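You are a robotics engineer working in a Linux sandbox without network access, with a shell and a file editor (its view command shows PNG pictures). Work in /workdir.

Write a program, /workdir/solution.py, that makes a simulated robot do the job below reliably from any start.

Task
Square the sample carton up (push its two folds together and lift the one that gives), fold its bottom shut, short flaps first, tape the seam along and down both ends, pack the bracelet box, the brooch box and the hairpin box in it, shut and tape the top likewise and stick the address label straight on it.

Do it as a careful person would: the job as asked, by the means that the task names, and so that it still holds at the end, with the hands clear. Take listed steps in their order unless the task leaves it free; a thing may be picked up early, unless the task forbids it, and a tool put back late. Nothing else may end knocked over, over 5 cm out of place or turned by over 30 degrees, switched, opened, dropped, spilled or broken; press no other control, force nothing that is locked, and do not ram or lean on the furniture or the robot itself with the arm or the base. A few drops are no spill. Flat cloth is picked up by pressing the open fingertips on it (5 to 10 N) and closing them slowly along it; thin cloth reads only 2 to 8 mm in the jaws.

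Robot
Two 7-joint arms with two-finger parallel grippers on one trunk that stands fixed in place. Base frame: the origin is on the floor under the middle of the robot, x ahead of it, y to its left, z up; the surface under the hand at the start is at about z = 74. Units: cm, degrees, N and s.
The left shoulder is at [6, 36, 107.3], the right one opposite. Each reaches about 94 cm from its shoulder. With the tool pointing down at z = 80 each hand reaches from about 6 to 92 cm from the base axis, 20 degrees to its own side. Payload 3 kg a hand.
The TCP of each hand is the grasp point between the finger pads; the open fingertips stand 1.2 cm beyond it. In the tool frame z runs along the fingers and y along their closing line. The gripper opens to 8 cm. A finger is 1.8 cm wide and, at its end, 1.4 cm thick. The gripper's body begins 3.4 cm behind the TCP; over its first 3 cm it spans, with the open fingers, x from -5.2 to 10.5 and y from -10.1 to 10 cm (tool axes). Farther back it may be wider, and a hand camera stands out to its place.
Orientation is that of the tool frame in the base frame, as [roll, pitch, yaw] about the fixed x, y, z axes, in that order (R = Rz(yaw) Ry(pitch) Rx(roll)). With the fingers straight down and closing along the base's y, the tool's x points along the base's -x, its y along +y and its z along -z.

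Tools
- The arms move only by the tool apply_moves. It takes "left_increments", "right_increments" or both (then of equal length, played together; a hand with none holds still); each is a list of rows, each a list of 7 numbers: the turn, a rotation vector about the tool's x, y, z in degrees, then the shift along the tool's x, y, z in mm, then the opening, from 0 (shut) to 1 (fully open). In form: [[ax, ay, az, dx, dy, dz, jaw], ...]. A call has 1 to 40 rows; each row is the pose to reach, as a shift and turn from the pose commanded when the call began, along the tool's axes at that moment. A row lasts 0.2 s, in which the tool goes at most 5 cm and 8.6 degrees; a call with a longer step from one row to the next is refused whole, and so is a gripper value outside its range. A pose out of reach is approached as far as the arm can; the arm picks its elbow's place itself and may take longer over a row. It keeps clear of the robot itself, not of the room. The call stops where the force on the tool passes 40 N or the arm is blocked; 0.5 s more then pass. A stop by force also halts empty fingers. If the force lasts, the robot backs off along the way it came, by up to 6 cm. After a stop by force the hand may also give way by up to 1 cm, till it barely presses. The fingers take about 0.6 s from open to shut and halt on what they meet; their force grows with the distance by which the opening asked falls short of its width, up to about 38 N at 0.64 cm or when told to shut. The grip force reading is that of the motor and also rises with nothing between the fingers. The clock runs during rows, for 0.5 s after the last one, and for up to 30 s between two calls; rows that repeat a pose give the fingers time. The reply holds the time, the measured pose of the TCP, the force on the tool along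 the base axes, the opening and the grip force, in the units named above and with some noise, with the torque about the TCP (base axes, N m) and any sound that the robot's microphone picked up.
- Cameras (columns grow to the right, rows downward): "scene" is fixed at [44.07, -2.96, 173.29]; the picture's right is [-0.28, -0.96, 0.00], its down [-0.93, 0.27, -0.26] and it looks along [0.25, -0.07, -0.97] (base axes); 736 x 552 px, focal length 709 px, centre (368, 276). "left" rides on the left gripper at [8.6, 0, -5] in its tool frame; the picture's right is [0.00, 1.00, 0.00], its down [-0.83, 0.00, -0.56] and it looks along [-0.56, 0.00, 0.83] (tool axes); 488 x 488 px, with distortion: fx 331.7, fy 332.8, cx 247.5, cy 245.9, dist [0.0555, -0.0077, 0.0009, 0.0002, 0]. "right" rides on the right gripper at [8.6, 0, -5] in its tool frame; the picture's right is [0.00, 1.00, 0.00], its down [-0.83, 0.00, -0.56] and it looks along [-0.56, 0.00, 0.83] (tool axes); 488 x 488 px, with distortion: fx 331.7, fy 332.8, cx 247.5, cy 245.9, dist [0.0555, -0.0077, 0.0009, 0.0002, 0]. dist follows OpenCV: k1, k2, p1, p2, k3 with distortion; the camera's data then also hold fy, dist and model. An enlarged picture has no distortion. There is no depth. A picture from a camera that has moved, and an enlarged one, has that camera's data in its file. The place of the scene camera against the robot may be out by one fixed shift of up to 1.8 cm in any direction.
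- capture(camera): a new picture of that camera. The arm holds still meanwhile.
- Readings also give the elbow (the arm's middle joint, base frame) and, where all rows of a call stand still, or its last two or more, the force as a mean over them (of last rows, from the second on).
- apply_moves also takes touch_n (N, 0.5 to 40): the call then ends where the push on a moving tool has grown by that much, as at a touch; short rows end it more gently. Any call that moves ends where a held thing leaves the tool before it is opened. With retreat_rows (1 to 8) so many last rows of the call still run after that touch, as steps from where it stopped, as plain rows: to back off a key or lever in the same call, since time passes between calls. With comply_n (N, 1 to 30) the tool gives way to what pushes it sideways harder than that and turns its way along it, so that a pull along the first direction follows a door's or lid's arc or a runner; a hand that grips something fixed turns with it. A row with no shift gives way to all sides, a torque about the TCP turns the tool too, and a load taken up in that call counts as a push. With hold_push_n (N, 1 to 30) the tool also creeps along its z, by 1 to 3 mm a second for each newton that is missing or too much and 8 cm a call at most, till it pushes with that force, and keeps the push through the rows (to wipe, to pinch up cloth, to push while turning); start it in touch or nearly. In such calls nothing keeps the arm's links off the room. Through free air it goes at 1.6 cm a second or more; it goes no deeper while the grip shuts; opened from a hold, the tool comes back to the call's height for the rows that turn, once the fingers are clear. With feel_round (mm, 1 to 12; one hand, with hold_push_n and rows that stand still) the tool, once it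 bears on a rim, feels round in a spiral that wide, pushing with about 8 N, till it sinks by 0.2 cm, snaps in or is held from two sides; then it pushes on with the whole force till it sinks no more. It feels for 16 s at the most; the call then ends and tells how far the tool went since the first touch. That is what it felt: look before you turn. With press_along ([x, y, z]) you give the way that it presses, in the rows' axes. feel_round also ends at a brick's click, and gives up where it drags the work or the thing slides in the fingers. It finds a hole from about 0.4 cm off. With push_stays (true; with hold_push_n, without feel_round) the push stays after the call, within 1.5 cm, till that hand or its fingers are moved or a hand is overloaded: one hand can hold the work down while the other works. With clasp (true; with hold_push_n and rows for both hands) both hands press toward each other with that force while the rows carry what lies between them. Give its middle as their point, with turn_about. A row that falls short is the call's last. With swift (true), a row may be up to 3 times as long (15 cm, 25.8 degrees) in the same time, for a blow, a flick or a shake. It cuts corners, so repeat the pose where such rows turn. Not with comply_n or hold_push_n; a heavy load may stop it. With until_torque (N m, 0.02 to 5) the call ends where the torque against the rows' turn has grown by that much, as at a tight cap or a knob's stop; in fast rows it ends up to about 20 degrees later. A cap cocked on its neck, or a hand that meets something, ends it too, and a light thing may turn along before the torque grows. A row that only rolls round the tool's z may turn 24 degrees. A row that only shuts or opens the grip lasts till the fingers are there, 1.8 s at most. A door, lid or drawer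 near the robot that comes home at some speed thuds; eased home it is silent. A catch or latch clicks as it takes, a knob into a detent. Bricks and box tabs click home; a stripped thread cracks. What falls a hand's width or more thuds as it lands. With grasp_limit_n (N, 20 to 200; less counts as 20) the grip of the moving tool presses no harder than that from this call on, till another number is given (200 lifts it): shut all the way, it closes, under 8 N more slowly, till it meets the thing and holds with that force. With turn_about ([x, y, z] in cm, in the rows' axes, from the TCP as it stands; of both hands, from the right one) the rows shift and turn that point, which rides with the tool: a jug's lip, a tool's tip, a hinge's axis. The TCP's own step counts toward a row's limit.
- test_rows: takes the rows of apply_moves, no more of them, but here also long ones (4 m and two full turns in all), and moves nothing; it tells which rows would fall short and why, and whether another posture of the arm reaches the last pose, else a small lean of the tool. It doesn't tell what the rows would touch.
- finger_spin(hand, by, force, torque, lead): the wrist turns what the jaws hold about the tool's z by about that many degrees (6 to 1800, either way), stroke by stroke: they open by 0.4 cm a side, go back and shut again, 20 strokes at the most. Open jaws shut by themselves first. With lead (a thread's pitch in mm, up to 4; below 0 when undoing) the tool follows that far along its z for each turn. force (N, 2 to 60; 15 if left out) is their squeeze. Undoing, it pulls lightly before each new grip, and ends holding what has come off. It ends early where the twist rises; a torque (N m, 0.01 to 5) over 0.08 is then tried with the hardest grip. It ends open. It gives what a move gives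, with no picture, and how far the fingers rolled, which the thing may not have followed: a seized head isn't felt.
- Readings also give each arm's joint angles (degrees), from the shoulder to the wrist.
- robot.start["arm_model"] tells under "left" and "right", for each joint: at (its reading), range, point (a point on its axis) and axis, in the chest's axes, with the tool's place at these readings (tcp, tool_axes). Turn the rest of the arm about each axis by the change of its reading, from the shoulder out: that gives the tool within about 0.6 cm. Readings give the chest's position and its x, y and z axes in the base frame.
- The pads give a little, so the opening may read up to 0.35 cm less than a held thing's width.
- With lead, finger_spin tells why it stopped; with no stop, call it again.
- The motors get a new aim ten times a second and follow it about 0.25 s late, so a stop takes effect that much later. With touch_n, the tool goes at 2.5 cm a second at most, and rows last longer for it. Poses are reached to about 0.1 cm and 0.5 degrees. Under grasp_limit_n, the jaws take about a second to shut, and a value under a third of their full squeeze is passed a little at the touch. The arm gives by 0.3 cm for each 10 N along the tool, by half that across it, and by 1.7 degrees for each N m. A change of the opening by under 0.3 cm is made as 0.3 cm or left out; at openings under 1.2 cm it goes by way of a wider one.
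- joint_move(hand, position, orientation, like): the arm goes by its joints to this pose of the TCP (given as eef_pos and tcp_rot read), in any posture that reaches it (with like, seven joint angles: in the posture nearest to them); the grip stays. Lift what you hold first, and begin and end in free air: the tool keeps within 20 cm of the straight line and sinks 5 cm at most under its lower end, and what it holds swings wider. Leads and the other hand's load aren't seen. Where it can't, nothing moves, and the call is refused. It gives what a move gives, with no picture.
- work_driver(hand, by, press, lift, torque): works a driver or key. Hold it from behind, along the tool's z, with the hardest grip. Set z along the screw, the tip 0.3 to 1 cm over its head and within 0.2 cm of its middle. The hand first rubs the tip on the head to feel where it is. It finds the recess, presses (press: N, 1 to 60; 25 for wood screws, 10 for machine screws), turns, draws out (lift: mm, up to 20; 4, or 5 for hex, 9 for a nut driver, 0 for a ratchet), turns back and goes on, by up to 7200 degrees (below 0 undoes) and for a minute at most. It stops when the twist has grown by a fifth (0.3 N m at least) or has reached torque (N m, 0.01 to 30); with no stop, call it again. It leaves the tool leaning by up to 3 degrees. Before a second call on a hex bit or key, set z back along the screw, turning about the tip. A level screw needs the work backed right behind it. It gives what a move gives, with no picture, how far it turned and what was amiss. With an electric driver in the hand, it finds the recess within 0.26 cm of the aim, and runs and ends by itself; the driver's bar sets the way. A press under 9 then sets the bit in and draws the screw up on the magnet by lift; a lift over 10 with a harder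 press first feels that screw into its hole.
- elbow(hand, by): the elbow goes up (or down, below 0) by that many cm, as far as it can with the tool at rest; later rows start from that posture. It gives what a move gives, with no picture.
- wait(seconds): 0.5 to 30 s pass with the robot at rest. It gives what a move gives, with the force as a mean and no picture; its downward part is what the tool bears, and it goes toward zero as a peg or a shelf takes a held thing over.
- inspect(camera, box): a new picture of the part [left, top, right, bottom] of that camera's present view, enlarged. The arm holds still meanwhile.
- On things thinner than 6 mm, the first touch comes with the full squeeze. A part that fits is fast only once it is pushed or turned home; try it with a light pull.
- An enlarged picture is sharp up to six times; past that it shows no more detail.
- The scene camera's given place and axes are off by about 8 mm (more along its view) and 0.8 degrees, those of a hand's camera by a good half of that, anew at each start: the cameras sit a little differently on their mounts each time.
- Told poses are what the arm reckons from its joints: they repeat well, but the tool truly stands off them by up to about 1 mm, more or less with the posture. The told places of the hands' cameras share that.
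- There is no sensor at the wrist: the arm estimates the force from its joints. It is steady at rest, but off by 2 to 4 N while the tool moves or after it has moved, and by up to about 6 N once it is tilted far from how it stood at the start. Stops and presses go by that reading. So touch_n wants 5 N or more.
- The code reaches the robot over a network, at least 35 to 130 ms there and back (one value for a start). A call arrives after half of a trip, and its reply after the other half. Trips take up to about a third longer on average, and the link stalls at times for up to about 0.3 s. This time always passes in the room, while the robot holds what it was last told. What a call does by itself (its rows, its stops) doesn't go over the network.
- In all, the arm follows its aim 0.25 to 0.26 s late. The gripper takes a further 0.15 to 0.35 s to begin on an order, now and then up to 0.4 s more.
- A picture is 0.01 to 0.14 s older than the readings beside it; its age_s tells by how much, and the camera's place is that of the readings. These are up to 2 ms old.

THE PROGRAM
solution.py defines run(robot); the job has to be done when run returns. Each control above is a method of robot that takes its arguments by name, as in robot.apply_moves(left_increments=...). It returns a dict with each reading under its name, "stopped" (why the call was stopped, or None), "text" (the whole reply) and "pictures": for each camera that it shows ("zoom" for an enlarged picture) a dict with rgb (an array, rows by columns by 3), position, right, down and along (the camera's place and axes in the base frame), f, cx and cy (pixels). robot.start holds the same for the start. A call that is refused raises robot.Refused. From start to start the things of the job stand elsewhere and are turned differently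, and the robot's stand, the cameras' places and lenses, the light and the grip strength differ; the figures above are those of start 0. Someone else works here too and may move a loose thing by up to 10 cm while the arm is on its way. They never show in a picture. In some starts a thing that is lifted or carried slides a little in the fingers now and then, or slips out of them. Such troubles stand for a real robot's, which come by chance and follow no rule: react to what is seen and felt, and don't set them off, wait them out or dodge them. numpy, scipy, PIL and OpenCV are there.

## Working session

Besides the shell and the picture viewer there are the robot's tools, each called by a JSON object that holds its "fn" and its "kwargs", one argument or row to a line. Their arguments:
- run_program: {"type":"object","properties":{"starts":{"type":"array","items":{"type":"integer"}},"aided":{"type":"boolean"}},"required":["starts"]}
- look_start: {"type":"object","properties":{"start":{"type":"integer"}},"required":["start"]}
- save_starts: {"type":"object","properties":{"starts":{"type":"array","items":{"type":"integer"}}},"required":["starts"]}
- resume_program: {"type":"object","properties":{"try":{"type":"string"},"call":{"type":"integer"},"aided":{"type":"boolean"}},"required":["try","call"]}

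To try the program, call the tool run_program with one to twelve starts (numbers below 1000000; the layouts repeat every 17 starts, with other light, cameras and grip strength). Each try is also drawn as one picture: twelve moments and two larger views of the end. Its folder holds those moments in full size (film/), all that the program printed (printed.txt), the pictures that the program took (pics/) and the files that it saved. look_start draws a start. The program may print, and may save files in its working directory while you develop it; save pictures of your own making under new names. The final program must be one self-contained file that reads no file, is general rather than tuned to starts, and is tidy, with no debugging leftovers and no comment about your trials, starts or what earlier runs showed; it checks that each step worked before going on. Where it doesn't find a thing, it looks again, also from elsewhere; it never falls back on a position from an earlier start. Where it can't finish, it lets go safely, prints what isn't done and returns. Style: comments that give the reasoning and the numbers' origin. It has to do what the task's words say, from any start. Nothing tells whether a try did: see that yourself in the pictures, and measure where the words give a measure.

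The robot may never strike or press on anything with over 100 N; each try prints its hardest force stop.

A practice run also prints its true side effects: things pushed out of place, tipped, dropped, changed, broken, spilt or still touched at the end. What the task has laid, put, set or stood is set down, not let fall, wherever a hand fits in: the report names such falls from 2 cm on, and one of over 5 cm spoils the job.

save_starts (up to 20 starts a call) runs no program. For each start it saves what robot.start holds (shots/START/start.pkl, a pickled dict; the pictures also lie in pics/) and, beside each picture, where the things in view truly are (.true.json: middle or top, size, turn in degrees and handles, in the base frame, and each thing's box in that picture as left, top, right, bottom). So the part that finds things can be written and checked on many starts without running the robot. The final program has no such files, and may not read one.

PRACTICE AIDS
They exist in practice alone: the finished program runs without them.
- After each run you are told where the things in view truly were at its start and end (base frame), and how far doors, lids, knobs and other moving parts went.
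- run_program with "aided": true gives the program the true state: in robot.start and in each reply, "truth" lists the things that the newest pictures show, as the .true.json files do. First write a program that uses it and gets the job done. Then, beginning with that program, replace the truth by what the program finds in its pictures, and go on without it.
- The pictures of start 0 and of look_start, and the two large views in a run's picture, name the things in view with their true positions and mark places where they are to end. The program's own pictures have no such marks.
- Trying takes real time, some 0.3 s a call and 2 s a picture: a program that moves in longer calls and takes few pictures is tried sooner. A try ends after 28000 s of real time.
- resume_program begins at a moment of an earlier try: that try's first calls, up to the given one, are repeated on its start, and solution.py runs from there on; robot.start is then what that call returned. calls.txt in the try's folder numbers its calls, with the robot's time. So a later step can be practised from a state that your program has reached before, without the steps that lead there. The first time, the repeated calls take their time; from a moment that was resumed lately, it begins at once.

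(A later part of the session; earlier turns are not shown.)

View /workdir/runs/093_start117/film.png

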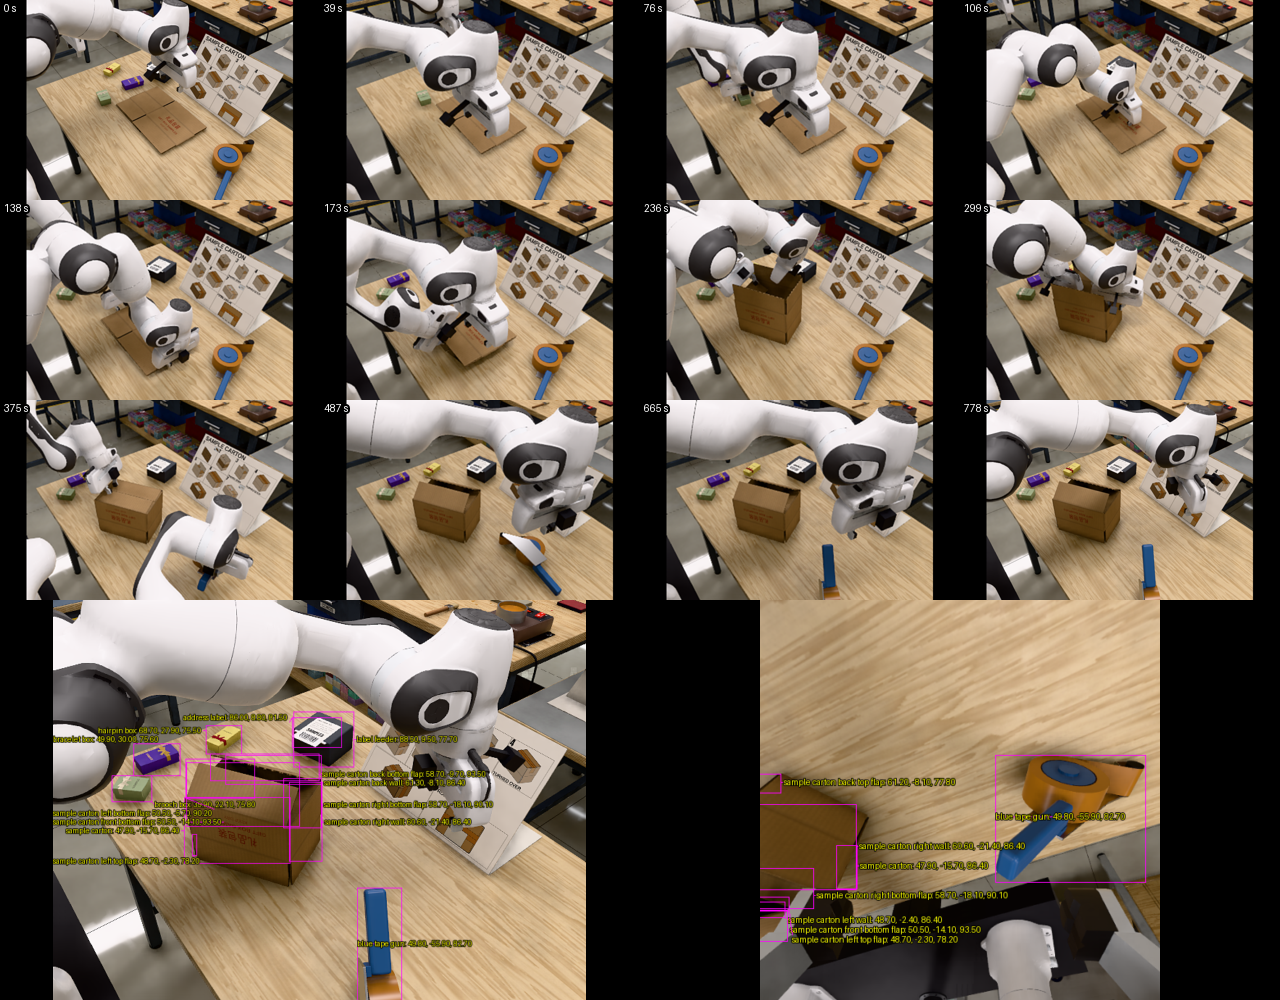

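```bash
cd /workdir && for r in 108 110; do echo == $r; grep -E "^(!! S|!! gun|STEP|HALT|DONE|   true gun|#[0-9]+ REF)" runs/093_start$r/log.txt | cut -c1-150 | awk '/^STEP/{printf "%s:%s@%s ", $2,$3,$5; next}{print}' | cut -c1-260 | head -90; done
```

```text
== 108
0:clear_workplace@14 1:clear_workplace@28 2:drag_flat@42 3:open_tube@62 4:stand_tube@82 5:square_up@98 6:crease_short_flaps@123 7:tape_seam@136 !! SETBACK #162 stopped in row 6 (right hand): the held thing left the tool; the commanded pose is now the measured 
   true gun [63.7 -76.2 76.9] [0 0 6] 
8:clear_workplace@191 9:tape_seam@206 !! SETBACK #263 stopped in row 11 (right hand): the held thing left the tool; the commanded pose is now the measured one tape_seam:1735 lay_gun:1590
   true gun [69.2 -72.3 76.9] [0 0 -6] 
10:tape_seam@292 11:turn_over@360 12:spread_long_flaps@373 #380 REFUSED joint_move it found no way there; nothing moved
13:pack@385 14:pack@402 15:pack@421 16:crease_short_flaps@439 17:tape_seam@454 !! SETBACK #507 stopped in row 12 (right hand): the held thing left the tool; the commanded pose is now the measured one tape_seam:1735 lay_gun:1590
   true gun [67.0 -25.4 76.9] [0 0 -149] 
18:free_gun@536    true gun [62.3 -36.8 76.9] [0 0 -136] 
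19:free_gun@568    true gun [59.9 -50.3 76.9] [0 0 -136] 
20:right_gun@600 21:tape_seam@616 !! SETBACK #647 stopped in row 16 (right hand): the held thing left the tool; the commanded pose is now the measured one tape_seam:1705 carry_gun:1584
   true gun [82.5 -30.9 78.3] [-90 -16 -170] 
!! gun [82.3 -31.0] [-90 -21 -170] err[-0.1 1.1] -0.3 e0.48 c0.69 
22:free_gun@676    true gun [76.6 -39.1 77.2] [-90 -21 -176] 
23:free_gun@708    true gun [68.0 -58.3 76.1] [177 -3 145] 
24:right_gun@740 !! SETBACK #752 stopped in row 34 (right hand): the force on the tool passed its limit at 55 N (the readings are from after the stop); the commanded p
   true gun [52.1 -51.4 90.8] [-90 48 -119] 
!! SETBACK #780 the tape gun is not to be seen take_stock:1006 gun:884
   true gun [52.1 -51.4 90.8] [-90 48 -119] 
!! SETBACK #805 the tape gun is not to be seen take_stock:1006 gun:884
HALT 805
== 110
0:clear_workplace@15 1:clear_workplace@29 2:clear_workplace@43 3:drag_flat@57 4:open_tube@77 5:stand_tube@97 6:square_up@113 7:crease_short_flaps@138 8:tape_seam@151 !! SETBACK #205 stopped in row 16 (right hand): the held thing left the tool; the commanded po
   true gun [75.2 -28.0 77.2] [-90 -21 -107] 
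9:free_gun@234    true gun [76.7 -27.7 77.2] [-90 -21 -115] 
10:free_gun@266    true gun [77.6 -26.5 77.2] [-90 -21 -116] 
11:free_gun@298    true gun [78.4 -25.4 77.2] [-90 -21 -118] 
12:free_gun@330    true gun [79.4 -24.7 77.2] [-90 -21 -120] 
13:free_gun@362    true gun [80.3 -23.6 77.2] [-90 -21 -121] 
14:free_gun@394    true gun [80.8 -22.2 77.2] [-90 -21 -120] 
15:free_gun@426    true gun [80.3 -31.7 77.2] [-90 -21 -119] 
16:free_gun@458 !! SETBACK #464 stopped in row 1 (right hand): the force on the tool passed its limit at 40 N (the readings are from after the stop); the commanded po
   true gun [79.6 -31.8 77.2] [-90 -21 -118] 
17:free_gun@492    true gun [80.5 -30.2 77.2] [-90 -21 -118] 
18:free_gun@524    true gun [80.7 -29.2 77.2] [-90 -21 -116] 
19:free_gun@556    true gun [80.7 -28.5 77.2] [-90 -21 -115] 
20:free_gun@588    true gun [80.9 -27.1 77.2] [-90 -21 -113] 
21:free_gun@620    true gun [80.5 -25.3 77.2] [-90 -21 -111] 
22:free_gun@652    true gun [81.4 -24.1 77.2] [-90 -21 -111] 
23:free_gun@684    true gun [81.5 -23.3 77.2] [-90 -21 -111] 
24:free_gun@716    true gun [82.1 -22.0 77.2] [-90 -21 -111] 
25:free_gun@748    true gun [82.4 -21.2 77.2] [-90 -21 -110] 
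26:free_gun@780    true gun [83.2 -19.6 77.2] [-90 -21 -110] 
27:free_gun@812 !! SETBACK #819 stopped in row 5 (right hand): the force on the tool passed its limit at 40 N (the readings are from after the stop); the commanded po
   true gun [83.2 -19.7 77.2] [-90 -21 -110] 
28:free_gun@847    true gun [83.8 -18.9 77.2] [-90 -21 -110] 
29:free_gun@879    true gun [84.1 -18.7 77.2] [-90 -21 -111] 
30:free_gun@911    true gun [83.7 -19.3 77.2] [-90 -21 -111] 
31:free_gun@943    true gun [84.3 -18.1 77.2] [-90 -21 -111] 
32:free_gun@975    true gun [84.8 -17.6 77.2] [-90 -21 -113] 
33:free_gun@1007    true gun [85.3 -17.0 77.2] [-90 -21 -113] 
34:free_gun@1039    true gun [86.4 -15.3 77.2] [-90 -21 -114] 
35:free_gun@1071    true gun [87.2 -14.0 77.2] [-90 -21 -115] 
36:free_gun@1103    true gun [87.9 -13.2 77.2] [-90 -21 -117] 
37:free_gun@1135    true gun [88.0 -12.1 77.2] [-90 -21 -117] 
38:free_gun@1167    true gun [87.3 -13.6 77.2] [-90 -21 -118] 
39:free_gun@1199    true gun [88.6 -12.7 77.2] [-90 -21 -120] 
40:free_gun@1231    true gun [88.6 -11.7 77.2] [-90 -21 -120] 
41:free_gun@1263    true gun [84.2 -9.7 76.9] [0 0 -146] 
42:free_gun@1295    true gun [77.0 -21.2 76.9] [0 0 -143] 
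43:free_gun@1327 !! SETBACK #1331 stopped in row 3 (right hand): the force on the tool passed its limit at 40 N (the readings are from after the stop); the commanded p
   true gun [77.0 -21.2 76.9] [0 0 -143] 
44:free_gun@1359    true gun [74.0 -34.3 76.9] [0 0 -140] 
45:free_gun@1391    true gun [67.1 -46.4 76.9] [0 0 -140] 
46:right_gun@1423 47:slide_carton@1439 48:tape_seam@1455 49:turn_over@1459 50:spread_long_flaps@1472 #1473 REFUSED joint_move it found no way there; nothing moved
51:pack@1484 52:pack@1502 53:pack@1521 54:crease_short_flaps@1539 !! SETBACK #1546 stopped in row 3 (right hand): the held thing left the tool; the commanded pose is now the measured one crease_short_flaps:1455 follo
   true gun [53.5 -49.9 76.9] [0 0 -20] 
55:crease_short_flaps@1575 56:tape_seam@1589 !! SETBACK #1593 the left hand fell short of its pose tape_seam:1682 shut_long_flaps:1509
   true gun [53.5 -49.9 76.9] [0 0 -20] 
57:crease_short_flaps@1622 58:tape_seam@1635 59:stick_label@1704 DONE 1742 []
```

```bash
cd /workdir && for r in runs/07[6-9]* runs/08* runs/09*; do grep -H -E "^#[0-9]+ [aj] .*left the tool" $r/log.txt 2>/dev/null | sed 's/runs.//; s/.log.txt//; s/in row/r/; s/(.*hand).*//' | cut -c1-110; done; echo; sed -n '/SETBACK #263/,/#300/p' runs/093_start108/log.txt | grep -v "^#2[6-8][0-9] [aj]" | cut -c1-170; sed -n '/STEP 21/,/#625/p' runs/093_start108/log.txt | cut -c1-170
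```

```text
076_start35:#40 a L[63.5 -7.4 81.5] F[-0 1 -0] w4.3 r 5 
076_start36:#170 a R[65.5 -31.1 111.9] F[-3 1 2] w0.0/24 r 5 
076_start39:#201 a R[59.2 -53.6 86.4] F[1 -2 1] w0.0/17 r 7 
076_start40:#174 a R[62.7 -25.6 106.0] F[-1 -1 2] w0.0/24 r 10 
086_start39:#570 a R[74.5 -22.6 85.2] F[-2 -3 -1] w0.0/16 r 7 
088_start39:#622 a R[66.2 -38.3 89.3] F[2 -2 -0] w0.0/16 r 10 
092_start39:#623 a R[66.8 -42.9 105.5] F[1 -2 -0] w0.0/16 r 14 
092_start39:#737 a R[58.4 -51.6 81.3] F[-0 -3 -2] w0.0/18 r 1 
093_start108:#162 a R[66.7 -69.4 85.5] F[-1 -2 1] w0.0/29 r 6 
093_start108:#263 a R[74.8 -70.6 81.6] F[-2 -0 1] w0.2 r 11 
093_start108:#507 a R[62.6 -44.8 96.6] F[-2 -0 1] w0.0/26 r 12 
093_start108:#647 a R[68.9 -35.8 97.6] F[-1 -1 2] w0.0/26 r 16 
093_start110:#205 a R[61.8 -46.3 95.9] F[-2 0 2] w0.0/28 r 16 
093_start110:#1546 a L[48.8 -6.1 81.8] F[3 -1 -0] w2.6 R[59.4 -25.1 81.7] F[-1 2 1] w2.7 r 3 
093_start113:#326 a R[58.8 -60.0 89.1] F[-1 0 1] w0.0/21 r 10 
093_start117:#160 a R[65.2 -28.9 110.2] F[-0 0 -2] w0.0/30 r 8 

!! SETBACK #263 stopped in row 11 (right hand): the held thing left the tool; the commanded pose is now the measured one tape_seam:1735 lay_gun:1590
#290 j L[62.0 10.9 108.0] F[0 -2 -1] w8.0 q[19 11 5 103 -1 66 -110] el137 
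   true gun [69.2 -72.3 76.9] [0 0 -6] 
   gun [69.2 -72.3] [0 0 -6] err[-0.0 -0.0] 0.2 e0.30 c0.86 
   label [85.0 -2.8] -5 err[-0.1 0.2] -0.4 e0.72 c0.72 
   carton bot [54.8 -14.3] h-56.3 sk87 l113 r114 n79 f77 err[-0.1 0.0] -0.3 e0.40 c0.00 true 90 91
   carton bot [54.8 -14.2] h-56.2 sk87 l113 r114 n34 f76 err[-0.2 0.0] -0.2 e0.37 c0.00 true 90 91
!! unseen the carton is not to be seen e0.17 c0.11 #292
!! unseen the carton is not to be seen e0.06 c0.27 #292
   bracelet [72.0 18.1] 0 err[-0.2 0.1] 0.0 e0.62 c0.67 
   brooch [42.0 14.0] 45 err[0.1 0.0] 0.1 e0.59 c0.74 
   hairpin [56.5 13.1] 46 err[-0.0 0.1] 0.1 e0.52 c0.63 
STEP 10 tape_seam call 292
#293 a L[62.0 11.0 109.2] F[1 -2 -1] w8.0 R[62.1 -49.0 109.2] F[0 -0 1] w8.0 
#294 j L[59.6 -11.2 109.2] F[0 0 -2] w8.0 q[15 47 33 55 10 94 -106] el124 
#295 j R[53.1 -22.0 109.2] F[2 -1 1] w8.0 q[10 -22 7 150 35 21 -45] el140 
#296 a L[59.5 -11.1 94.4] F[-0 -0 -1] w8.0 R[53.1 -22.0 94.3] F[-0 0 1] w8.0 
#297 a L[57.2 -12.6 92.9] F[1 -2 -2] w8.0 R[55.5 -20.5 92.9] F[1 1 1] w8.0 
#298 a L[57.2 -12.7 92.8] F[-2 -0 6] w8.0 R[55.5 -20.5 92.8] F[1 0 10] w8.0 
#299 w L[57.2 -12.7 92.8] F[-2 -1 7] w8.0 R[55.5 -20.5 92.8] F[1 0 10] w8.0 
#300 a L[62.2 -9.3 102.5] F[0 -0 -2] w8.0 
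STEP 21 tape_seam call 616
#617 a R[56.6 -51.0 101.8] F[-1 0 -0] w8.0 
#618 j R[53.1 -22.6 101.8] F[-1 0 0] w8.0 q[35 -14 -15 154 37 8 -50] el140 
#619 j L[60.1 -11.5 101.8] F[1 -1 -0] w8.0 q[14 49 32 61 9 86 -109] el123 
#620 a L[60.2 -11.4 87.1] F[1 -1 -0] w8.0 R[53.1 -22.7 87.1] F[-1 -1 1] w8.0 
#621 a L[57.6 -13.2 85.5] F[0 -1 -0] w8.0 R[55.7 -20.9 85.5] F[0 -0 1] w8.0 
#622 a L[57.6 -13.2 85.4] F[-2 -0 7] w8.0 R[55.7 -20.9 85.4] F[-0 -0 12] w8.0 
#623 w L[57.6 -13.2 85.4] F[-2 -0 7] w8.0 R[55.7 -20.9 85.4] F[-0 -0 12] w8.0 
#624 a L[62.5 -9.9 95.1] F[0 -1 -1] w8.0 
#625 a L[62.6 -9.8 101.7] F[-0 -1 -1] w8.0 
```

```bash
cd /workdir && cat src/b_things.py
```

```text
# ---------------------------------------------------------------- the things' shapes

@dataclass
class Shape:
    """What a camera sees of a thing: solid blocks (pose of the middle, size), further lines, spots of one colour.

    covers are blocks that only hide what lies behind them.
    """
    blocks: list
    lines: list = ()
    colour: str = 'wood'
    spots: np.ndarray = field(default_factory=lambda: np.zeros((0, 3)))
    covers: list = ()

    def at(self, pose):
        return Shape([(pose @ block, size) for block, size in self.blocks], [pose.place(line) for line in self.lines],
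                     self.colour, pose.place(self.spots), [(pose @ block, size) for block, size in self.covers])

    def strokes(self):
        """The two ends of every short piece of the edges."""
        lines = [pose.place(line) for pose, size in self.blocks for line in block_edges(*size)] + list(self.lines)
        return np.vstack([line[:-1] for line in lines]), np.vstack([line[1:] for line in lines])

    def hides(self, points, eye):
        """Whether a block lies between each point and the eye."""
        hidden = np.zeros(len(points), bool)
        for pose, size in (*self.blocks, *self.covers):
            start, ray, half = (points - pose.p) @ pose.R, (eye - points) @ pose.R + 1e-9, np.asarray(size) / 2 - 0.02
            crossings = np.sort([(-half - start) / ray, (half - start) / ray], axis=0)
            hidden |= np.maximum(crossings[0].max(axis=1), 0) < np.minimum(crossings[1].min(axis=1), 1)
        return hidden


@functools.cache
def block_edges(*size):
    return [np.linspace(corner, corner + size[axis] * np.eye(3)[axis], round(size[axis]) + 1)
            for corner in np.array(list(itertools.product((-0.5, 0.5), repeat=3))) * size
            for axis in range(3) if corner[axis] < 0 and size[axis] > 1]


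def block(middle, size):
    return lying_at(middle, 0), size


def ring(middle, radius, start=0, end=360):
    angles = np.linspace(start, end, round(radius * (end - start) / 45) + 5)
    return np.array([middle + radius * direction(angle) for angle in angles])


def polygon(corners):
    return np.vstack([np.linspace(a, b, round(np.linalg.norm(b - a)) + 1) for a, b in zip(corners, corners[1:] + corners[:1])])


def spots(middle, length, width, count=6):
    steps = np.linspace(-0.5, 0.5, count)
    return np.array([middle + vec(length * x, width * y, 0) for x in steps for y in steps])


# Colours, as the logarithms of red over green and of blue over green, less those of the table's wood.
PALETTE = {'wood': (0, 0), 'card': (0.11, -0.17), 'print': (0.32, -0.23), 'tape': (0.24, -0.68), 'red': (1.0, 0),
           'white': (-0.13, 0.26), 'blue': (-0.48, 0.62), 'bracelet': (0.3, 1.1), 'brooch': (-0.21, 0.03),
           'hairpin': (-0.09, -0.19)}

# The carton, measured between the middles of its card: hinge to hinge, wall height, flap length, thickness.
LONG, WIDE, WALL, FLAP, CARD = 22.36, 15.36, 9.6, 7.5, 0.36
SHORT_FLAPS, LONG_FLAPS = ('left', 'right'), ('near', 'far')

# Gift boxes: length, width, height. A box's axes run along these three from its middle.
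BOXES = {'bracelet': vec(10.5, 5.0, 3.2), 'brooch': vec(7.5, 5.2, 3.6), 'hairpin': vec(9.5, 4.4, 3.0)}

# The tape gun's axes: from the handle's middle toward the nose, to the roll's side, and away from the steel plate.
ROLL, ROLLER = vec(13.0, 2.65, 0), vec(23.2, -3.2, 0)       # their middles; the radii are 5.35 and 1.2
NOSE_TIP = vec(24.4, 0, -2.9)       # how far the nose and the plate stand out
TAIL = vec(-3.4, 0, 0)
HANDLE = block((0.7, 0, 0), (12.85, 2.0, 2.45))
PLATE = polygon([vec(u, v, -2.9) for u, v in ((5.3, 4), (16, 4), (24.2, -3.2), (23.5, -4.2), (19, -3.1), (5.3, -1.55))])
GUN_BODY = block((14.85, 1.8, -0.25), (19.1, 12.4, 5.3))
GUN_OUTLINE = np.vstack([ring(ROLL, 5.35), PLATE, np.linspace(-5.7 * X, 5 * X, 6)])

GUN = Shape([HANDLE], [ring(ROLL + 2.4 * Z, 5.35), ring(ROLL + 2.4 * Z, 3.64), ring(ROLLER + (0.3, 0.1, 2.4), 1.2)],
            'blue', np.vstack([spots(ROLL + 2.4 * Z, 4.4, 4.4, 4), spots(vec(0.7, 0, 1.25), 11, 1, 5)]))
GUN_PLATE_UP = Shape([block((-0.2, 0, 0), (11, 2.0, 2.45))],
                     [PLATE, ring(ROLL - 2.4 * Z, 5.35, 15, 165), ring(ROLL - 2.4 * Z, 3.64, 22, 158)],
                     'blue', spots(vec(-0.2, 0, -1.25), 10, 1.2))
GUN_ON_EDGE = {side: Shape([HANDLE], GUN.lines[:2] + [ring(ROLL - 2.4 * Z, 5.35)], 'blue',
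                           spots(0 * X, 11, 1.4) @ turned(X, 90) + (0.7, side, 0),
                           [(lying_at(ROLL, angle), (7.5, 7.5, 4.8)) for angle in (0, 30, 60)]) for side in (1, -1)}
# Seen from ahead, the tape's two edges on their way to the roller.
GUN_NOSE = Shape([], [np.linspace((19, -4.2, w), (23.2, -4.4, w), 9) for w in (-2.4, 2.4)], 'tape',
                 spots(0 * X, 2.5, 4, 4) @ turned(X, 90) + (21.8, -4.4, 0))

# The ways it can rest: its pose at heading 0, what shows then, and the middle of the largest blue patch.
GUN_RESTS = {'plate down': (lying_at((0, 0, TABLE + 2.9), 0), GUN, ROLL),
             'plate up': (Pose((TABLE + 2.9) * Z, turned(X, 180)), GUN_PLATE_UP, 0 * X),
             'plate up, tail down': (Pose((TABLE + 2.1) * Z, turned(Y, -4) @ turned(X, 180)), GUN_PLATE_UP, 0 * X),
             'on its roller': (Pose((TABLE + 1.7) * Z, turned(Y, -7) @ turned(X, 90)), GUN_ON_EDGE[1], 0 * X),
             'on its roll': (Pose((TABLE + 3.2) * Z, turned(Y, -21) @ turned(X, -90)), GUN_ON_EDGE[-1], 0 * X)}


def gun_rest(gun):
    return max(GUN_RESTS, key=lambda rest: GUN_RESTS[rest][0].R[2] @ gun.R[2])


def gun_grip(slide=0.0, turn=0.0):
    """The hand's pose in the gun's axes. It leans so that the handle's tail bears on it: the gun is nose-heavy.

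    The jaws leave the gun free to slide along itself and to turn about that tail.
    """
    tail = vec(-3.2, 0, 1.2)
    return Pose(tail + slide * X, turned(Y, turn)) @ Pose(vec(5.27, 0, 0.08) - tail, tool(X, 27, X))


# The label lies on its feeder and overhangs it. Its axes: from its middle away from the overhang, to the left, up.
LABEL, FEEDER = vec(11.4, 7.6), vec(11.8, 12.0, 7.5)
BARE_LABEL = Shape([block((0, 0, 0), (11.6, 7.7, 0.06))], (), 'white', spots(0.05 * Z, 10.4, 6.6))
FED_LABEL = replace(BARE_LABEL, blocks=BARE_LABEL.blocks + [block((3.05, 0, -3.87), (10.75, 11.8, 7.25))])

# The leaflet is a tent of card. Its axes: from the middle of its front edge to the back, to the left, up.
PANEL = Pose(vec(4.82, 0, 13.25), turned(Y, -70))
LEAFLET = Shape([(PANEL, (28.2, 42, 0.1))], (), 'white', PANEL.place(spots(0.1 * Z, 26, 40, 12)))

# The open fingers' sharp edges, in the tool's axes: the tip, both sides of the light back, and the dark pad's foot.
FINGERS = Shape([], [np.linspace(*np.multiply(ends, (1, side, 1)), 12) for side in (-1, 1) for ends in (
    ((0.9, 4.2, 1), (0.9, 5.3, 1)), ((0.9, 4.9, 0.9), (0.9, 4.9, -0.5)), ((0.9, 5.4, 0.9), (0.9, 5.4, -0.5)),
    ((0.9, 4.9, -0.5), (-0.9, 4.9, -0.5)))])


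def box_shape(name):
    """A box shows its lid, which ends half a centimetre over the table."""
    length, width, height = BOXES[name]
    return Shape([block((0, 0, 0.2), (length, width, height - 0.6))], (), name, spots(height / 2 * Z, length - 1, width - 1))


@dataclass
class Carton:
    """Where the carton is and how it is folded.

    It lies (on a long wall), stands bottom up (on its open top flaps) or stands upright (on its shut bottom).
    a runs along the seam from the left end to the right one, n across it to the far side.
    skew is the angle from a to the end walls. flaps are the upper four: 0 stands open, 90 is shut.
    """
    c: np.ndarray
    heading: float
    stage: str = 'lying'
    skew: float = 2.0
    flaps: dict = field(default_factory=lambda: dict.fromkeys(SHORT_FLAPS + LONG_FLAPS, 0.0))

    @property
    def a(self):
        return direction(self.heading)

    @property
    def n(self):
        return direction(self.heading + 90)

    @property
    def rim(self):
        """Height of the long flaps' hinges; the short flaps hinge one thickness lower."""
        return TABLE + WALL + (FLAP + 0.1 if self.stage == 'bottom up' else CARD / 2)

    @property
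    def height(self):
        if self.stage == 'lying':
            return TABLE + CARD + WIDE * sind(self.skew)
        return self.rim + FLAP * max(0, *(cosd(angle) for angle in self.flaps.values()))

    @property
    def loose(self):
        """The angles that may have changed and that can be seen."""
        if self.skew < 80:
            return ('skew',)
        return LONG_FLAPS if self.flaps['near'] > 20 else ('skew',) + SHORT_FLAPS + LONG_FLAPS

    def inward(self, side):
        return {'left': self.a, 'right': -self.a, 'near': self.n, 'far': -self.n}[side]

    def folded(self, **flaps):
        return replace(self, flaps={**self.flaps, **flaps})

    def shape(self):
        """Four walls with a flap at either end; the hinges between the walls lie on their inner faces."""
        lower = 90 if self.stage == 'upright' else 0
        across, blocks = direction(self.skew), []
        for side, along, middle, length in (('near', X, -7.5 * across, 22), ('far', -X, 7.5 * across, 22),
                                            ('left', -across, -11 * X, 15), ('right', across, 11 * X, 15)):
            inward = np.cross(Z, along)
            wall = Pose(middle - CARD / 2 * inward, np.column_stack([along, inward, Z]))
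            height = WALL - 2 * CARD * (side in SHORT_FLAPS)
            blocks.append((wall, (length - 0.2, CARD, height)))
            for up, angle in ((1, self.flaps[side]), (-1, lower)):
                hinge = Pose(up * height / 2 * Z, turned(X, -up * angle))
                blocks.append((wall @ hinge @ lying_at(up * FLAP / 2 * Z, 0), (length - 2 * CARD, CARD, FLAP)))
        if self.stage == 'lying':
            # The far wall is on top and shows its print.
            return Shape(blocks, (), 'print', spots(0 * X, 9, 4) @ turned(X, 90) + 7.5 * across + CARD * Y).at(
                Pose(self.c + (TABLE + CARD + 7.5 * sind(self.skew)) * Z, np.column_stack([self.a, Z, -self.n])))
        return Shape(blocks).at(lying_at(self.c + (self.rim - WALL / 2) * Z, self.heading))

    def solids(self):
        """Blocks that a hand has to keep clear of."""
        size = vec(LONG + CARD, WIDE + CARD, self.rim - TABLE)
        body = [(lying_at(self.c + (TABLE + size[2] / 2) * Z, self.heading), size)] if self.skew > 80 else []
        return self.shape().blocks + body

    def on_flap(self, side, angle, out, face):
        """A point on a long flap at this angle, `out` from its hinge, on its inner (1) or outer (-1) face."""
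        m = self.inward(side)
        along, normal = m * sind(angle) + Z * cosd(angle), m * cosd(angle) - Z * sind(angle)
        return self.c - WIDE / 2 * m + self.rim * Z + out * along + face * CARD / 2 * normal
```

```bash
cd /workdir && cat src/c_eyes.py
```

```text
# ---------------------------------------------------------------- pictures

@dataclass
class Camera:
    """What is learnt about a hand's camera: its mount's error, in its own axes, and the table's tint as it sees it."""
    mount: Pose = field(default_factory=lambda: lying_at((0, 0, 0), 0))
    wood: np.ndarray = field(default_factory=lambda: vec(0.17, -0.3))


class View:
    """An undistorted picture from a hand's camera, with the camera's calibrated pose."""

    def __init__(self, picture, hand, tool_pose, camera):
        self.hand, self.tool, self.camera = hand, tool_pose, camera
        self.focal, self.centre = vec(picture['f'], picture.get('fy', picture['f'])), vec(picture['cx'], picture['cy'])
        K = np.array([[self.focal[0], 0, self.centre[0]], [0, self.focal[1], self.centre[1]], [0, 0, 1]])
        self.size = picture['rgb'].shape[1::-1]
        maps = cv2.initUndistortRectifyMap(K, vec(*picture.get('dist', [0] * 5)), None, K, self.size, cv2.CV_32FC1)
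        self.rgb = cv2.remap(picture['rgb'], *maps, cv2.INTER_CUBIC, borderMode=cv2.BORDER_REPLICATE).astype(np.float32)
        axes = Rotation.from_matrix(np.column_stack([picture[axis] for axis in ('right', 'down', 'along')]))
        self.told = Pose(vec(*picture['position']), axes.as_matrix())
        # Pixels that show the room, and not the picture's rim or the hand's own fingers.
        usable = cv2.remap(np.ones(self.size[::-1], np.uint8), *maps, cv2.INTER_NEAREST)
        self.filled = cv2.erode(usable, np.ones((5, 5)), borderValue=0).astype(np.float32)
        for side in (-1, 1):
            finger = [(x, side * (tool_pose.gap / 2 + y), z) for x in (-1.1, 1.1)
                      for y, z in ((-0.1, 1.3), (1.6, 1.3), (0, -4.5), (3.4, -4.5))]
            cv2.fillConvexPoly(usable, cv2.convexHull(self.project(tool_pose.place(finger)).astype(np.int32)), 0)
        self.usable = cv2.erode(usable, np.ones((9, 9)), borderValue=0).astype(np.float32)
        red, green, blue = np.log(self.rgb + 8).transpose(2, 0, 1)
        self.shades = np.dstack([(red + green + blue) / 3, red - green, blue - green])
        self.cue_maps = {}

    @property
    def pose(self):
        return self.told @ self.camera.mount

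    def of_fingers(self):
        """The same picture with the fingers in it, from the camera's told place in the tool's axes."""
        view = copy.copy(self)
        view.told, view.camera, view.usable, view.cue_maps = self.tool.inverse() @ self.told, Camera(), self.filled, {}
        return view

    def colours(self):
        """For each pixel, the nearest colour of the palette."""
        tint = cv2.GaussianBlur(self.shades, (0, 0), 1)[..., 1:] - self.camera.wood
        return np.argmin([((tint - colour) ** 2) @ (1, 0.4) for colour in PALETTE.values()], axis=0)

    def shows(self, colour):
        shown = self.colours == list(PALETTE).index(colour)
        if colour == 'white':       # the grey floor has the same tint, but is darker than the table
            shown &= self.shades[..., 0] > np.median(self.shades[..., 0])
        return shown.astype(np.float32)

    def cues(self, blur, colour):
        """For each pixel its edge, as a vector at twice the angle of the edge's normal, and the share of a colour.

        Twice the angle makes an edge count the same whichever side is the darker. The vector is nearly
        1 long on the crest of any clear edge, so that no single strong edge outweighs the rest.
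        """
        if (blur, colour) not in self.cue_maps:
            smooth = cv2.GaussianBlur(self.shades, (0, 0), blur) * np.float32([1, 2, 1.3])
            dx, dy = (cv2.Sobel(smooth, -1, *way) * (blur / 8) for way in ((1, 0), (0, 1)))
            edge = np.dstack([(dx * dx - dy * dy).sum(axis=2), 2 * (dx * dy).sum(axis=2)])
            strength = np.sqrt(np.linalg.norm(edge, axis=2)) + 1e-6
            crest = cv2.dilate(strength, np.ones((2 * round(1.5 * blur) + 1,) * 2))
            cues = np.dstack([edge / (strength * (crest + 0.04))[..., None], cv2.GaussianBlur(self.shows(colour), (0, 0), blur)])
            self.cue_maps[blur, colour] = cues * self.usable[..., None]
        return self.cue_maps[blur, colour]

    def project(self, points):
        pose = self.pose
        local = (points - pose.p) @ pose.R
        return local[..., :2] / np.maximum(local[..., 2:], 0.5) * self.focal + self.centre

    def on_plane(self, pixels, z):
        """Where these pixels' rays meet the level plane at height z."""
        pose, flat = self.pose, (np.asarray(pixels) - self.centre) / self.focal
        rays = np.concatenate([flat, np.ones_like(flat[..., :1])], axis=-1) @ pose.R.T
        return pose.p + rays * (z - pose.p[2]) / np.minimum(rays[..., 2:], -1e-3)

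    @staticmethod
    def read(image, pixels):
        """An image's values at pixels given in an array of rows by columns."""
        return cv2.remap(image, np.clip(pixels, -9, 9999).astype(np.float32), None, cv2.INTER_LINEAR)

    def sees(self, pixels):
        return self.read(self.usable, pixels) > 0.5


class Plan:
    """A level grid over the table, onto which views are laid."""

    def __init__(self, z, step, low=(15, -110), high=(115, 60)):
        x, y = np.meshgrid(np.arange(low[0], high[0], step), np.arange(low[1], high[1], step), indexing='ij')
        self.points, self.step = np.dstack([x, y, np.full_like(x, z)]), step

    def lay(self, view, image, farthest=75):
        """The image on this grid, and where the view covers it."""
        pixels = view.project(self.points)
        near = np.linalg.norm(self.points - view.pose.p, axis=2) < farthest
        return view.read(image, pixels), view.sees(pixels) & near


class Overlay:
    """A shape laid over views. It scores how well the shape would fit them with slightly other parameters."""

    def __init__(self, views, shape_of, values, blur):
        def points_of(shape):
            return np.vstack([np.mean(shape.strokes(), axis=0), shape.spots])
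        self.values, shape = values, shape_of(values)
        points, (starts, ends) = points_of(shape), shape.strokes()
        # The points at the present values, then how they move with each parameter.
        motion = np.array([points] + [(points_of(shape_of(values + step)) - points) / 0.1 for step in 0.1 * np.eye(len(values))])
        self.layers, self.length = [], 1e-6
        for view in views:
            pose = view.pose
            seen = view.sees(view.project(points)[None])[0] & ~shape.hides(points, pose.p)
            if seen.sum() < 5:
                continue
            du, dv = (view.project(ends) - view.project(starts)).T
            length = np.hypot(du, dv) + 1e-9
            weights = np.zeros((len(points), 3))
            weights[:len(starts), :2] = np.column_stack([dv * dv - du * du, -2 * du * dv]) / length[:, None]
            self.length += length[seen[:len(starts)]].sum()
            weights[len(starts):, 2] = 0.5 * length[seen[:len(starts)]].sum() / max(len(shape.spots), 1)
            local = motion[:, seen] @ pose.R
            local[0] -= pose.p @ pose.R
            pixels = max(1.0, round(blur * view.focal[0] / np.median(local[0, :, 2])))
            self.layers.append((view, view.cues(pixels, shape.colour), local.astype(np.float32), weights[seen].astype(np.float32)))

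    def scores(self, trials):
        """For each trial: the length in pixels that lies on the pictures' edges, and the like for the colour."""
        offsets = np.column_stack([np.ones(len(trials)), trials - self.values]).astype(np.float32)
        total = np.zeros((len(trials), 3))
        for view, cues, local, weights in self.layers:
            at = np.tensordot(offsets, local, 1)
            pixels = at[..., :2] / np.maximum(at[..., 2:], 0.5) * np.float32(view.focal) + np.float32(view.centre)
            total += np.einsum('tpc,pc->tc', view.read(cues, pixels), weights)
        return np.column_stack([total[:, 0] + total[:, 1], total[:, 2]])


@dataclass
class Fit:
    values: np.ndarray
    score: float
    edges: float        # the share of the shape's visible edges that the pictures bear out
    colour: float       # the share of its spots that have its colour


def fit(views, shape_of, starts, spread, keep=4):
    """The parameters, within `spread` of one of the starts, at which a shape fits the views best.

    Trials strewn over blurred pictures give a few candidates; each is then narrowed down on ever sharper ones.
    """
    random, spread = np.random.default_rng(0), np.asarray(spread, float)
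    candidates = []
    for start in starts:
        overlay = Overlay(views, shape_of, np.asarray(start, float), 0.6)
        # Things are mostly where they were expected, so half of the trials stay near the start.
        reach = np.repeat([1, 0.25], 3000 // max(2, len(starts)))[:, None] * spread
        trials = start + reach * random.uniform(-1, 1, reach.shape)
        candidates += zip(overlay.scores(trials).sum(axis=1), trials)
    candidates, fits = [values for _, values in sorted(candidates, key=lambda c: -c[0])], []
    while candidates and len(fits) < keep:
        values = candidates[0]
        candidates = [other for other in candidates[:200] if np.abs((other - values) / spread).max() > 0.3]
        for blur in (0.6, 0.25, 0.08):
            overlay = Overlay(views, shape_of, values, blur)
            # A step moves the shape's points by about as much as the pictures are blurred.
            lever = np.max([np.linalg.norm(local[1:], axis=2).max(axis=1) for *_, local, _ in overlay.layers] or [1], axis=0)
            scatter = np.diag(np.minimum((blur + 0.1) / (lever + 1e-6), spread / 2) ** 2) * 2
            for _ in range(7):
                trials = random.multivariate_normal(values, scatter, 120)
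                best = trials[np.argsort(-overlay.scores(trials).sum(axis=1))[:15]]
                scatter = 0.4 * scatter + 0.6 * (best - values).T @ (best - values) / len(best)
                values = best.mean(axis=0)
        overlay = Overlay(views, shape_of, values, 0.08)
        edges, colour = overlay.scores(values[None])[0]
        fits.append(Fit(values, edges + colour - 0.15 * overlay.length, edges / overlay.length, 2 * colour / overlay.length))
    return max(fits, key=lambda f: f.score)


class Eyes:
    def __init__(self, arms):
        self.arms = arms
        self.cameras = {hand: Camera() for hand in HANDS}
        self.table_edges = None

    def look(self, *hands):
        return [View(self.arms.call('capture', camera=hand)['pictures'][hand], hand, self.arms.pose(hand), self.cameras[hand])
                for hand in hands]

    # ------------------------------------------------------------ calibration

    def learn_wood(self, views):
        """The commonest tint before the robot is that of the bare table."""
        plan = Plan(TABLE, 2, (42, -75), (78, 18))
        for hand, camera in self.cameras.items():
            laid = [plan.lay(view, cv2.blur(view.shades, (15, 15))) for view in views if view.hand == hand]
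            tints = np.vstack([shades[seen][:, 1:] for shades, seen in laid])
            alike = (np.abs(tints[:, None] - tints) < (0.015, 0.04)).all(axis=2)
            camera.wood = tints[alike[alike.sum(axis=1).argmax()]].mean(axis=0)

    def grain_matches(self, views, reach):
        """Pairs of pixels in two views that show the same spot of the table's grain."""
        plan, half = Plan(TABLE, 0.15), 16
        far = half + round(reach / plan.step)
        laid = []
        for view in views:
            shades, seen = plan.lay(view, view.shades, 60)
            grain = cv2.GaussianBlur(shades[..., 0], (0, 0), 0.8) - cv2.GaussianBlur(shades[..., 0], (0, 0), 5)
            # Only bare wood is at the table's height. The flat carton is redder by 0.09 or more.
            bare = (np.abs(cv2.blur(shades, (12, 12))[..., 1:] - view.camera.wood) < (0.05, 0.15)).all(axis=2)
            laid.append((view, grain, cv2.erode((seen & bare).astype(np.uint8), np.ones((2 * half + 5,) * 2))))
        matches = []
        for (one, grain, seen), (two, other, also) in itertools.combinations(laid, 2):
            pairs = []
            for i, j in np.argwhere((seen & also)[far:-far:16, far:-far:16]) * 16 + far:
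                likeness = cv2.matchTemplate(other[i - far:i + far + 1, j - far:j + far + 1],
                                             grain[i - half:i + half + 1, j - half:j + half + 1], cv2.TM_CCOEFF_NORMED)
                _, best, _, (col, row) = cv2.minMaxLoc(likeness)
                if best > 0.7 and 0 < min(row, col) and max(row, col) < len(likeness) - 1:
                    peak = [at + (c - a) / (2 * (2 * b - a - c) + 1e-9) for at, (a, b, c) in (
                        (row, likeness[row - 1:row + 2, col]), (col, likeness[row, col - 1:col + 2]))]
                    pairs.append((plan.points[i, j], plan.points[i, j] + vec(*peak, far - half) * plan.step
                                  - (far - half) * plan.step))
            if pairs:
                here, there = np.swapaxes(pairs, 0, 1)
                matches.append((one, one.project(here), two, two.project(there)))
        return matches

    def calibrate(self, views):
        """Correct each camera's mount: the fingers show how it is shifted, the table's grain how it is turned."""
        tcp = {}        # in the camera's axes: where the TCP should be, and where the picture has it
        for hand in HANDS:
            own = [view.of_fingers() for view in views if view.hand == hand]
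            shift = self.accept(f'the {hand} fingers', fit(own, lambda p: FINGERS.at(lying_at(p, 0)), [0 * X], (1.3, 1, 1.5)), 0.25)
            tcp[hand] = own[0].told.inverse().place([0 * X, shift])

        def misfit(turns):
            for hand, turn in zip(HANDS, turns.reshape(2, 3)):
                R = Rotation.from_rotvec(turn, degrees=True).as_matrix()
                self.cameras[hand].mount = Pose(tcp[hand][0] - R @ tcp[hand][1], R)
            gaps = [(one.on_plane(here, TABLE) - two.on_plane(there, TABLE))[:, :2] for one, here, two, there in matches]
            return np.concatenate(gaps + [0.05 * turns.reshape(3, 2)]).ravel()
        turns, matches = np.zeros(6), []
        misfit(turns)
        self.learn_wood(views)
        # A degree on either mount adds up to 2 cm on the table.
        for reach, scale in ((2.1, 0.3), (0.8, 0.06)):
            matches = self.grain_matches(views, reach)
            turns = least_squares(misfit, turns, loss='cauchy', f_scale=scale).x
            gaps = np.linalg.norm(misfit(turns).reshape(-1, 2), axis=1)
        if (gaps < 0.25).sum() < 60:
            raise Snag('the cameras could not be calibrated on the table')

    # ------------------------------------------------------------ finding things

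    @staticmethod
    def shares(views, colour, z):
        """A plan at height z and, on it, the share of the views that show this colour."""
        plan = Plan(z, 0.5, (20, -100), (108, 55))
        shown, seen = np.swapaxes([plan.lay(view, view.shows(colour), 90) for view in views], 0, 1)
        return plan, (shown * seen).sum(axis=0) / np.maximum(seen.sum(axis=0), min(2, len(views)))

    def find_table(self, views):
        """The table is the largest area of wood, with the carton on it."""
        (plan, wood), (_, card) = (self.shares(views, colour, TABLE) for colour in ('wood', 'card'))
        parts, _ = ndimage.label(ndimage.binary_opening(ndimage.gaussian_filter(wood + card, 1) > 0.6, iterations=4))
        top = parts == np.bincount(parts[parts > 0]).argmax()
        self.table_edges = ConvexHull(plan.points[top][:, :2]).equations

    def margin(self, points):
        """How far each point is from the nearest edge of the table; below 0 beyond it."""
        return -(points[..., :2] @ self.table_edges[:, :2].T + self.table_edges[:, 2]).max(axis=-1)

    def accept(self, what, found, edges, colour=-1.0):
        if found.edges < edges or found.colour < colour:
            raise Snag(f'{what} is not to be seen')
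        return found.values

    def locate(self, what, views, shape, z, guess=None, mark=0 * X, period=360, least=(0.3, 0.25)):
        """The pose of a shape that lies level at height z. The search starts from patches of its colour.

        `mark` is the middle of the largest such patch in the shape's axes. Where a thing really lies, it has
        about 1.5 times the `least` shares of edges and colour; elsewhere the edges come to 0.1.
        """
        plan, share = self.shares(views, shape.colour, z + shape.spots[0, 2])
        density = ndimage.gaussian_filter(share, 5) - ndimage.gaussian_filter(share, 16)    # no wide areas
        density *= np.where(self.margin(plan.points) > -6, 1, 0.2)      # the room has all colours
        starts = []
        if guess:
            starts.append((*guess.place(mark)[:2], guess.heading))
            density *= np.linalg.norm(plan.points[..., :2] - starts[0][:2], axis=2) < 18
        for _ in range(1 if guess else 4):
            seed = plan.points.reshape(-1, 3)[density.argmax()]
            density *= np.linalg.norm(plan.points - seed, axis=2) > 12
            # From near by, too little of a long thing shows to tell its ends apart.
            headings = guess.heading + np.arange(-60, 91, 30) if guess else range(0, period, 30)
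            starts += [(*seed[:2], heading) for heading in headings]

        def pose_of(values):
            return lying_at((*values[:2], z), values[2]) @ lying_at(-level(mark), 0)
        pose = pose_of(self.accept(what, fit(views, lambda values: shape.at(pose_of(values)), starts, (4, 4, 18)), *least))
        return lying_at(pose.p, guess.heading + wrap(pose.heading - guess.heading, period)) if guess else pose

    def box(self, name, views, guess=None):
        return self.locate(f'the {name} box', views, box_shape(name), TABLE + BOXES[name][2] / 2, guess, period=180)

    def gun(self, views, guess=None, fallen=False):
        """The gun's pose; after a fall it may rest in any of its ways."""
        found = []
        for pose, shape, mark in GUN_RESTS.values():
            if not fallen and pose.R[2] @ (guess.R[2] if guess else Z) < cosd(10):
                continue
            turn = Pose(0 * X, pose.R)
            with contextlib.suppress(Snag):
                gun = self.locate('the tape gun', views, shape.at(turn), pose.p[2], guess and guess @ turn.inverse(),
                                  turn.place(mark), least=(0.4 if shape is GUN else 0.25, 0.4)) @ turn
                found.append((self.support(views, shape.at(gun)), gun))
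        if not found:
            raise Snag('the tape gun is not to be seen')
        return max(found, key=first)[1]

    def label(self, views, guess=None):
        return self.locate('the label', views, FED_LABEL, TABLE + FEEDER[2], guess, least=(0.35, 0.3))

    def leaflet(self, views):
        """It stands at the back of the table and faces the robot."""
        starts = list(itertools.product(range(78, 103, 8), range(-48, 1, 8), (-10, 10)))
        x, y, heading = self.accept('the leaflet', fit(
            views, lambda values: LEAFLET.at(lying_at((*values[:2], TABLE), values[2])), starts, (4, 4, 10), keep=8), 0.15)
        return lying_at((x, y, TABLE), heading)

    def stuck_label(self, views, guess):
        return self.locate('the label on the carton', views, BARE_LABEL, guess.p[2], guess, period=180)

    def lying_carton(self, views, skew):
        k = Carton(0 * X, 0, skew=skew)
        pose = self.locate('the carton', views, k.shape().at(lying_at(-TABLE * Z, 0)), TABLE, mark=7.5 * X, least=(0.2, 0.05))
        return replace(k, c=level(pose.p), heading=pose.heading)

    def carton(self, views, guess, loose=()):
        """Measure the carton's place, and then each loose angle together with the place."""
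        k = guess
        for name in (None, *loose):
            def carton_of(values):
                moved = replace(k, c=vec(*values[:2], 0), heading=values[2])
                return moved if not name else replace(moved, skew=values[3]) if name == 'skew' else moved.folded(**{name: values[3]})
            place = (*k.c[:2], k.heading)
            if name:
                angle, slack = (k.skew, 2) if name == 'skew' else (k.flaps[name], 0.3)
                starts = [(*place, max(2, angle + off) if name == 'skew' else angle + off) for off in (-30, -15, 0, 15, 30)]
                found = fit(views, lambda values: carton_of(values).shape(), starts, (slack, slack, 2 * slack, 9))
            else:
                found = fit(views, lambda values: carton_of(values).shape(), [place], (11, 11, 15))
            k = carton_of(found.values)
        # Many of the carton's edges are flat joints that hardly show: a true fit comes to 0.25 to 0.45.
        self.accept('the carton', found, 0.17)
        return k

    @staticmethod
    def support(views, shape):
        """The share of a shape's edges that the views bear out."""
        overlay = Overlay(views, lambda values: shape, np.zeros(1), 0.08)
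        return overlay.scores(np.zeros((1, 1)))[0, 0] / overlay.length

    @staticmethod
    def tape_gaps(views, k):
        """Where tape is lacking, judged in each hand's view of its own half of the carton.

        Tape is less blue than the card beside it by 0.3 in the shade and by 1.1 on the top.
        """
        gaps = []
        for view in views:
            out = -k.inward(view.hand)
            top = k.c + (k.rim + CARD / 2) * Z
            for part, line in (('on the seam', [top + s * out for s in (1, 5, 9)]),
                               (f'on the {view.hand} end', [top + 11.36 * out - z * Z for z in (1.5, 2.5, 3.5)])):
                middle, beside = (np.median(view.read(view.shades, view.project(
                    np.array(line)[:, None] + across[:, None] * direction(k.heading + k.skew)))[..., 2], axis=1)
                    for across in (np.linspace(-1.5, 1.5, 9), np.r_[-6:-3.5:5j, 3.5:6:5j]))
                if (middle - beside).max() > -0.17:
                    gaps.append(part)
        return gaps

    def gun_turn(self, view, hand):
        """How far the held gun has turned in the jaws. Only the other hand's camera, facing the nose, tells that."""
        found = fit([view], lambda values: GUN_NOSE.at(hand @ gun_grip(0, values[0]).inverse()), [(0,)], (10,))
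        return self.accept("the gun's nose", found, 0.35)[0]

    def gun_slide(self, view, turn):
        """How far the held gun has slid along itself, seen from the hand that holds it."""
        found = fit([view], lambda values: GUN.at(view.tool @ gun_grip(values[0], turn).inverse()), [(0,)], (2.5,))
        return self.accept('the gun in the hand', found, 0.3)[0]
```

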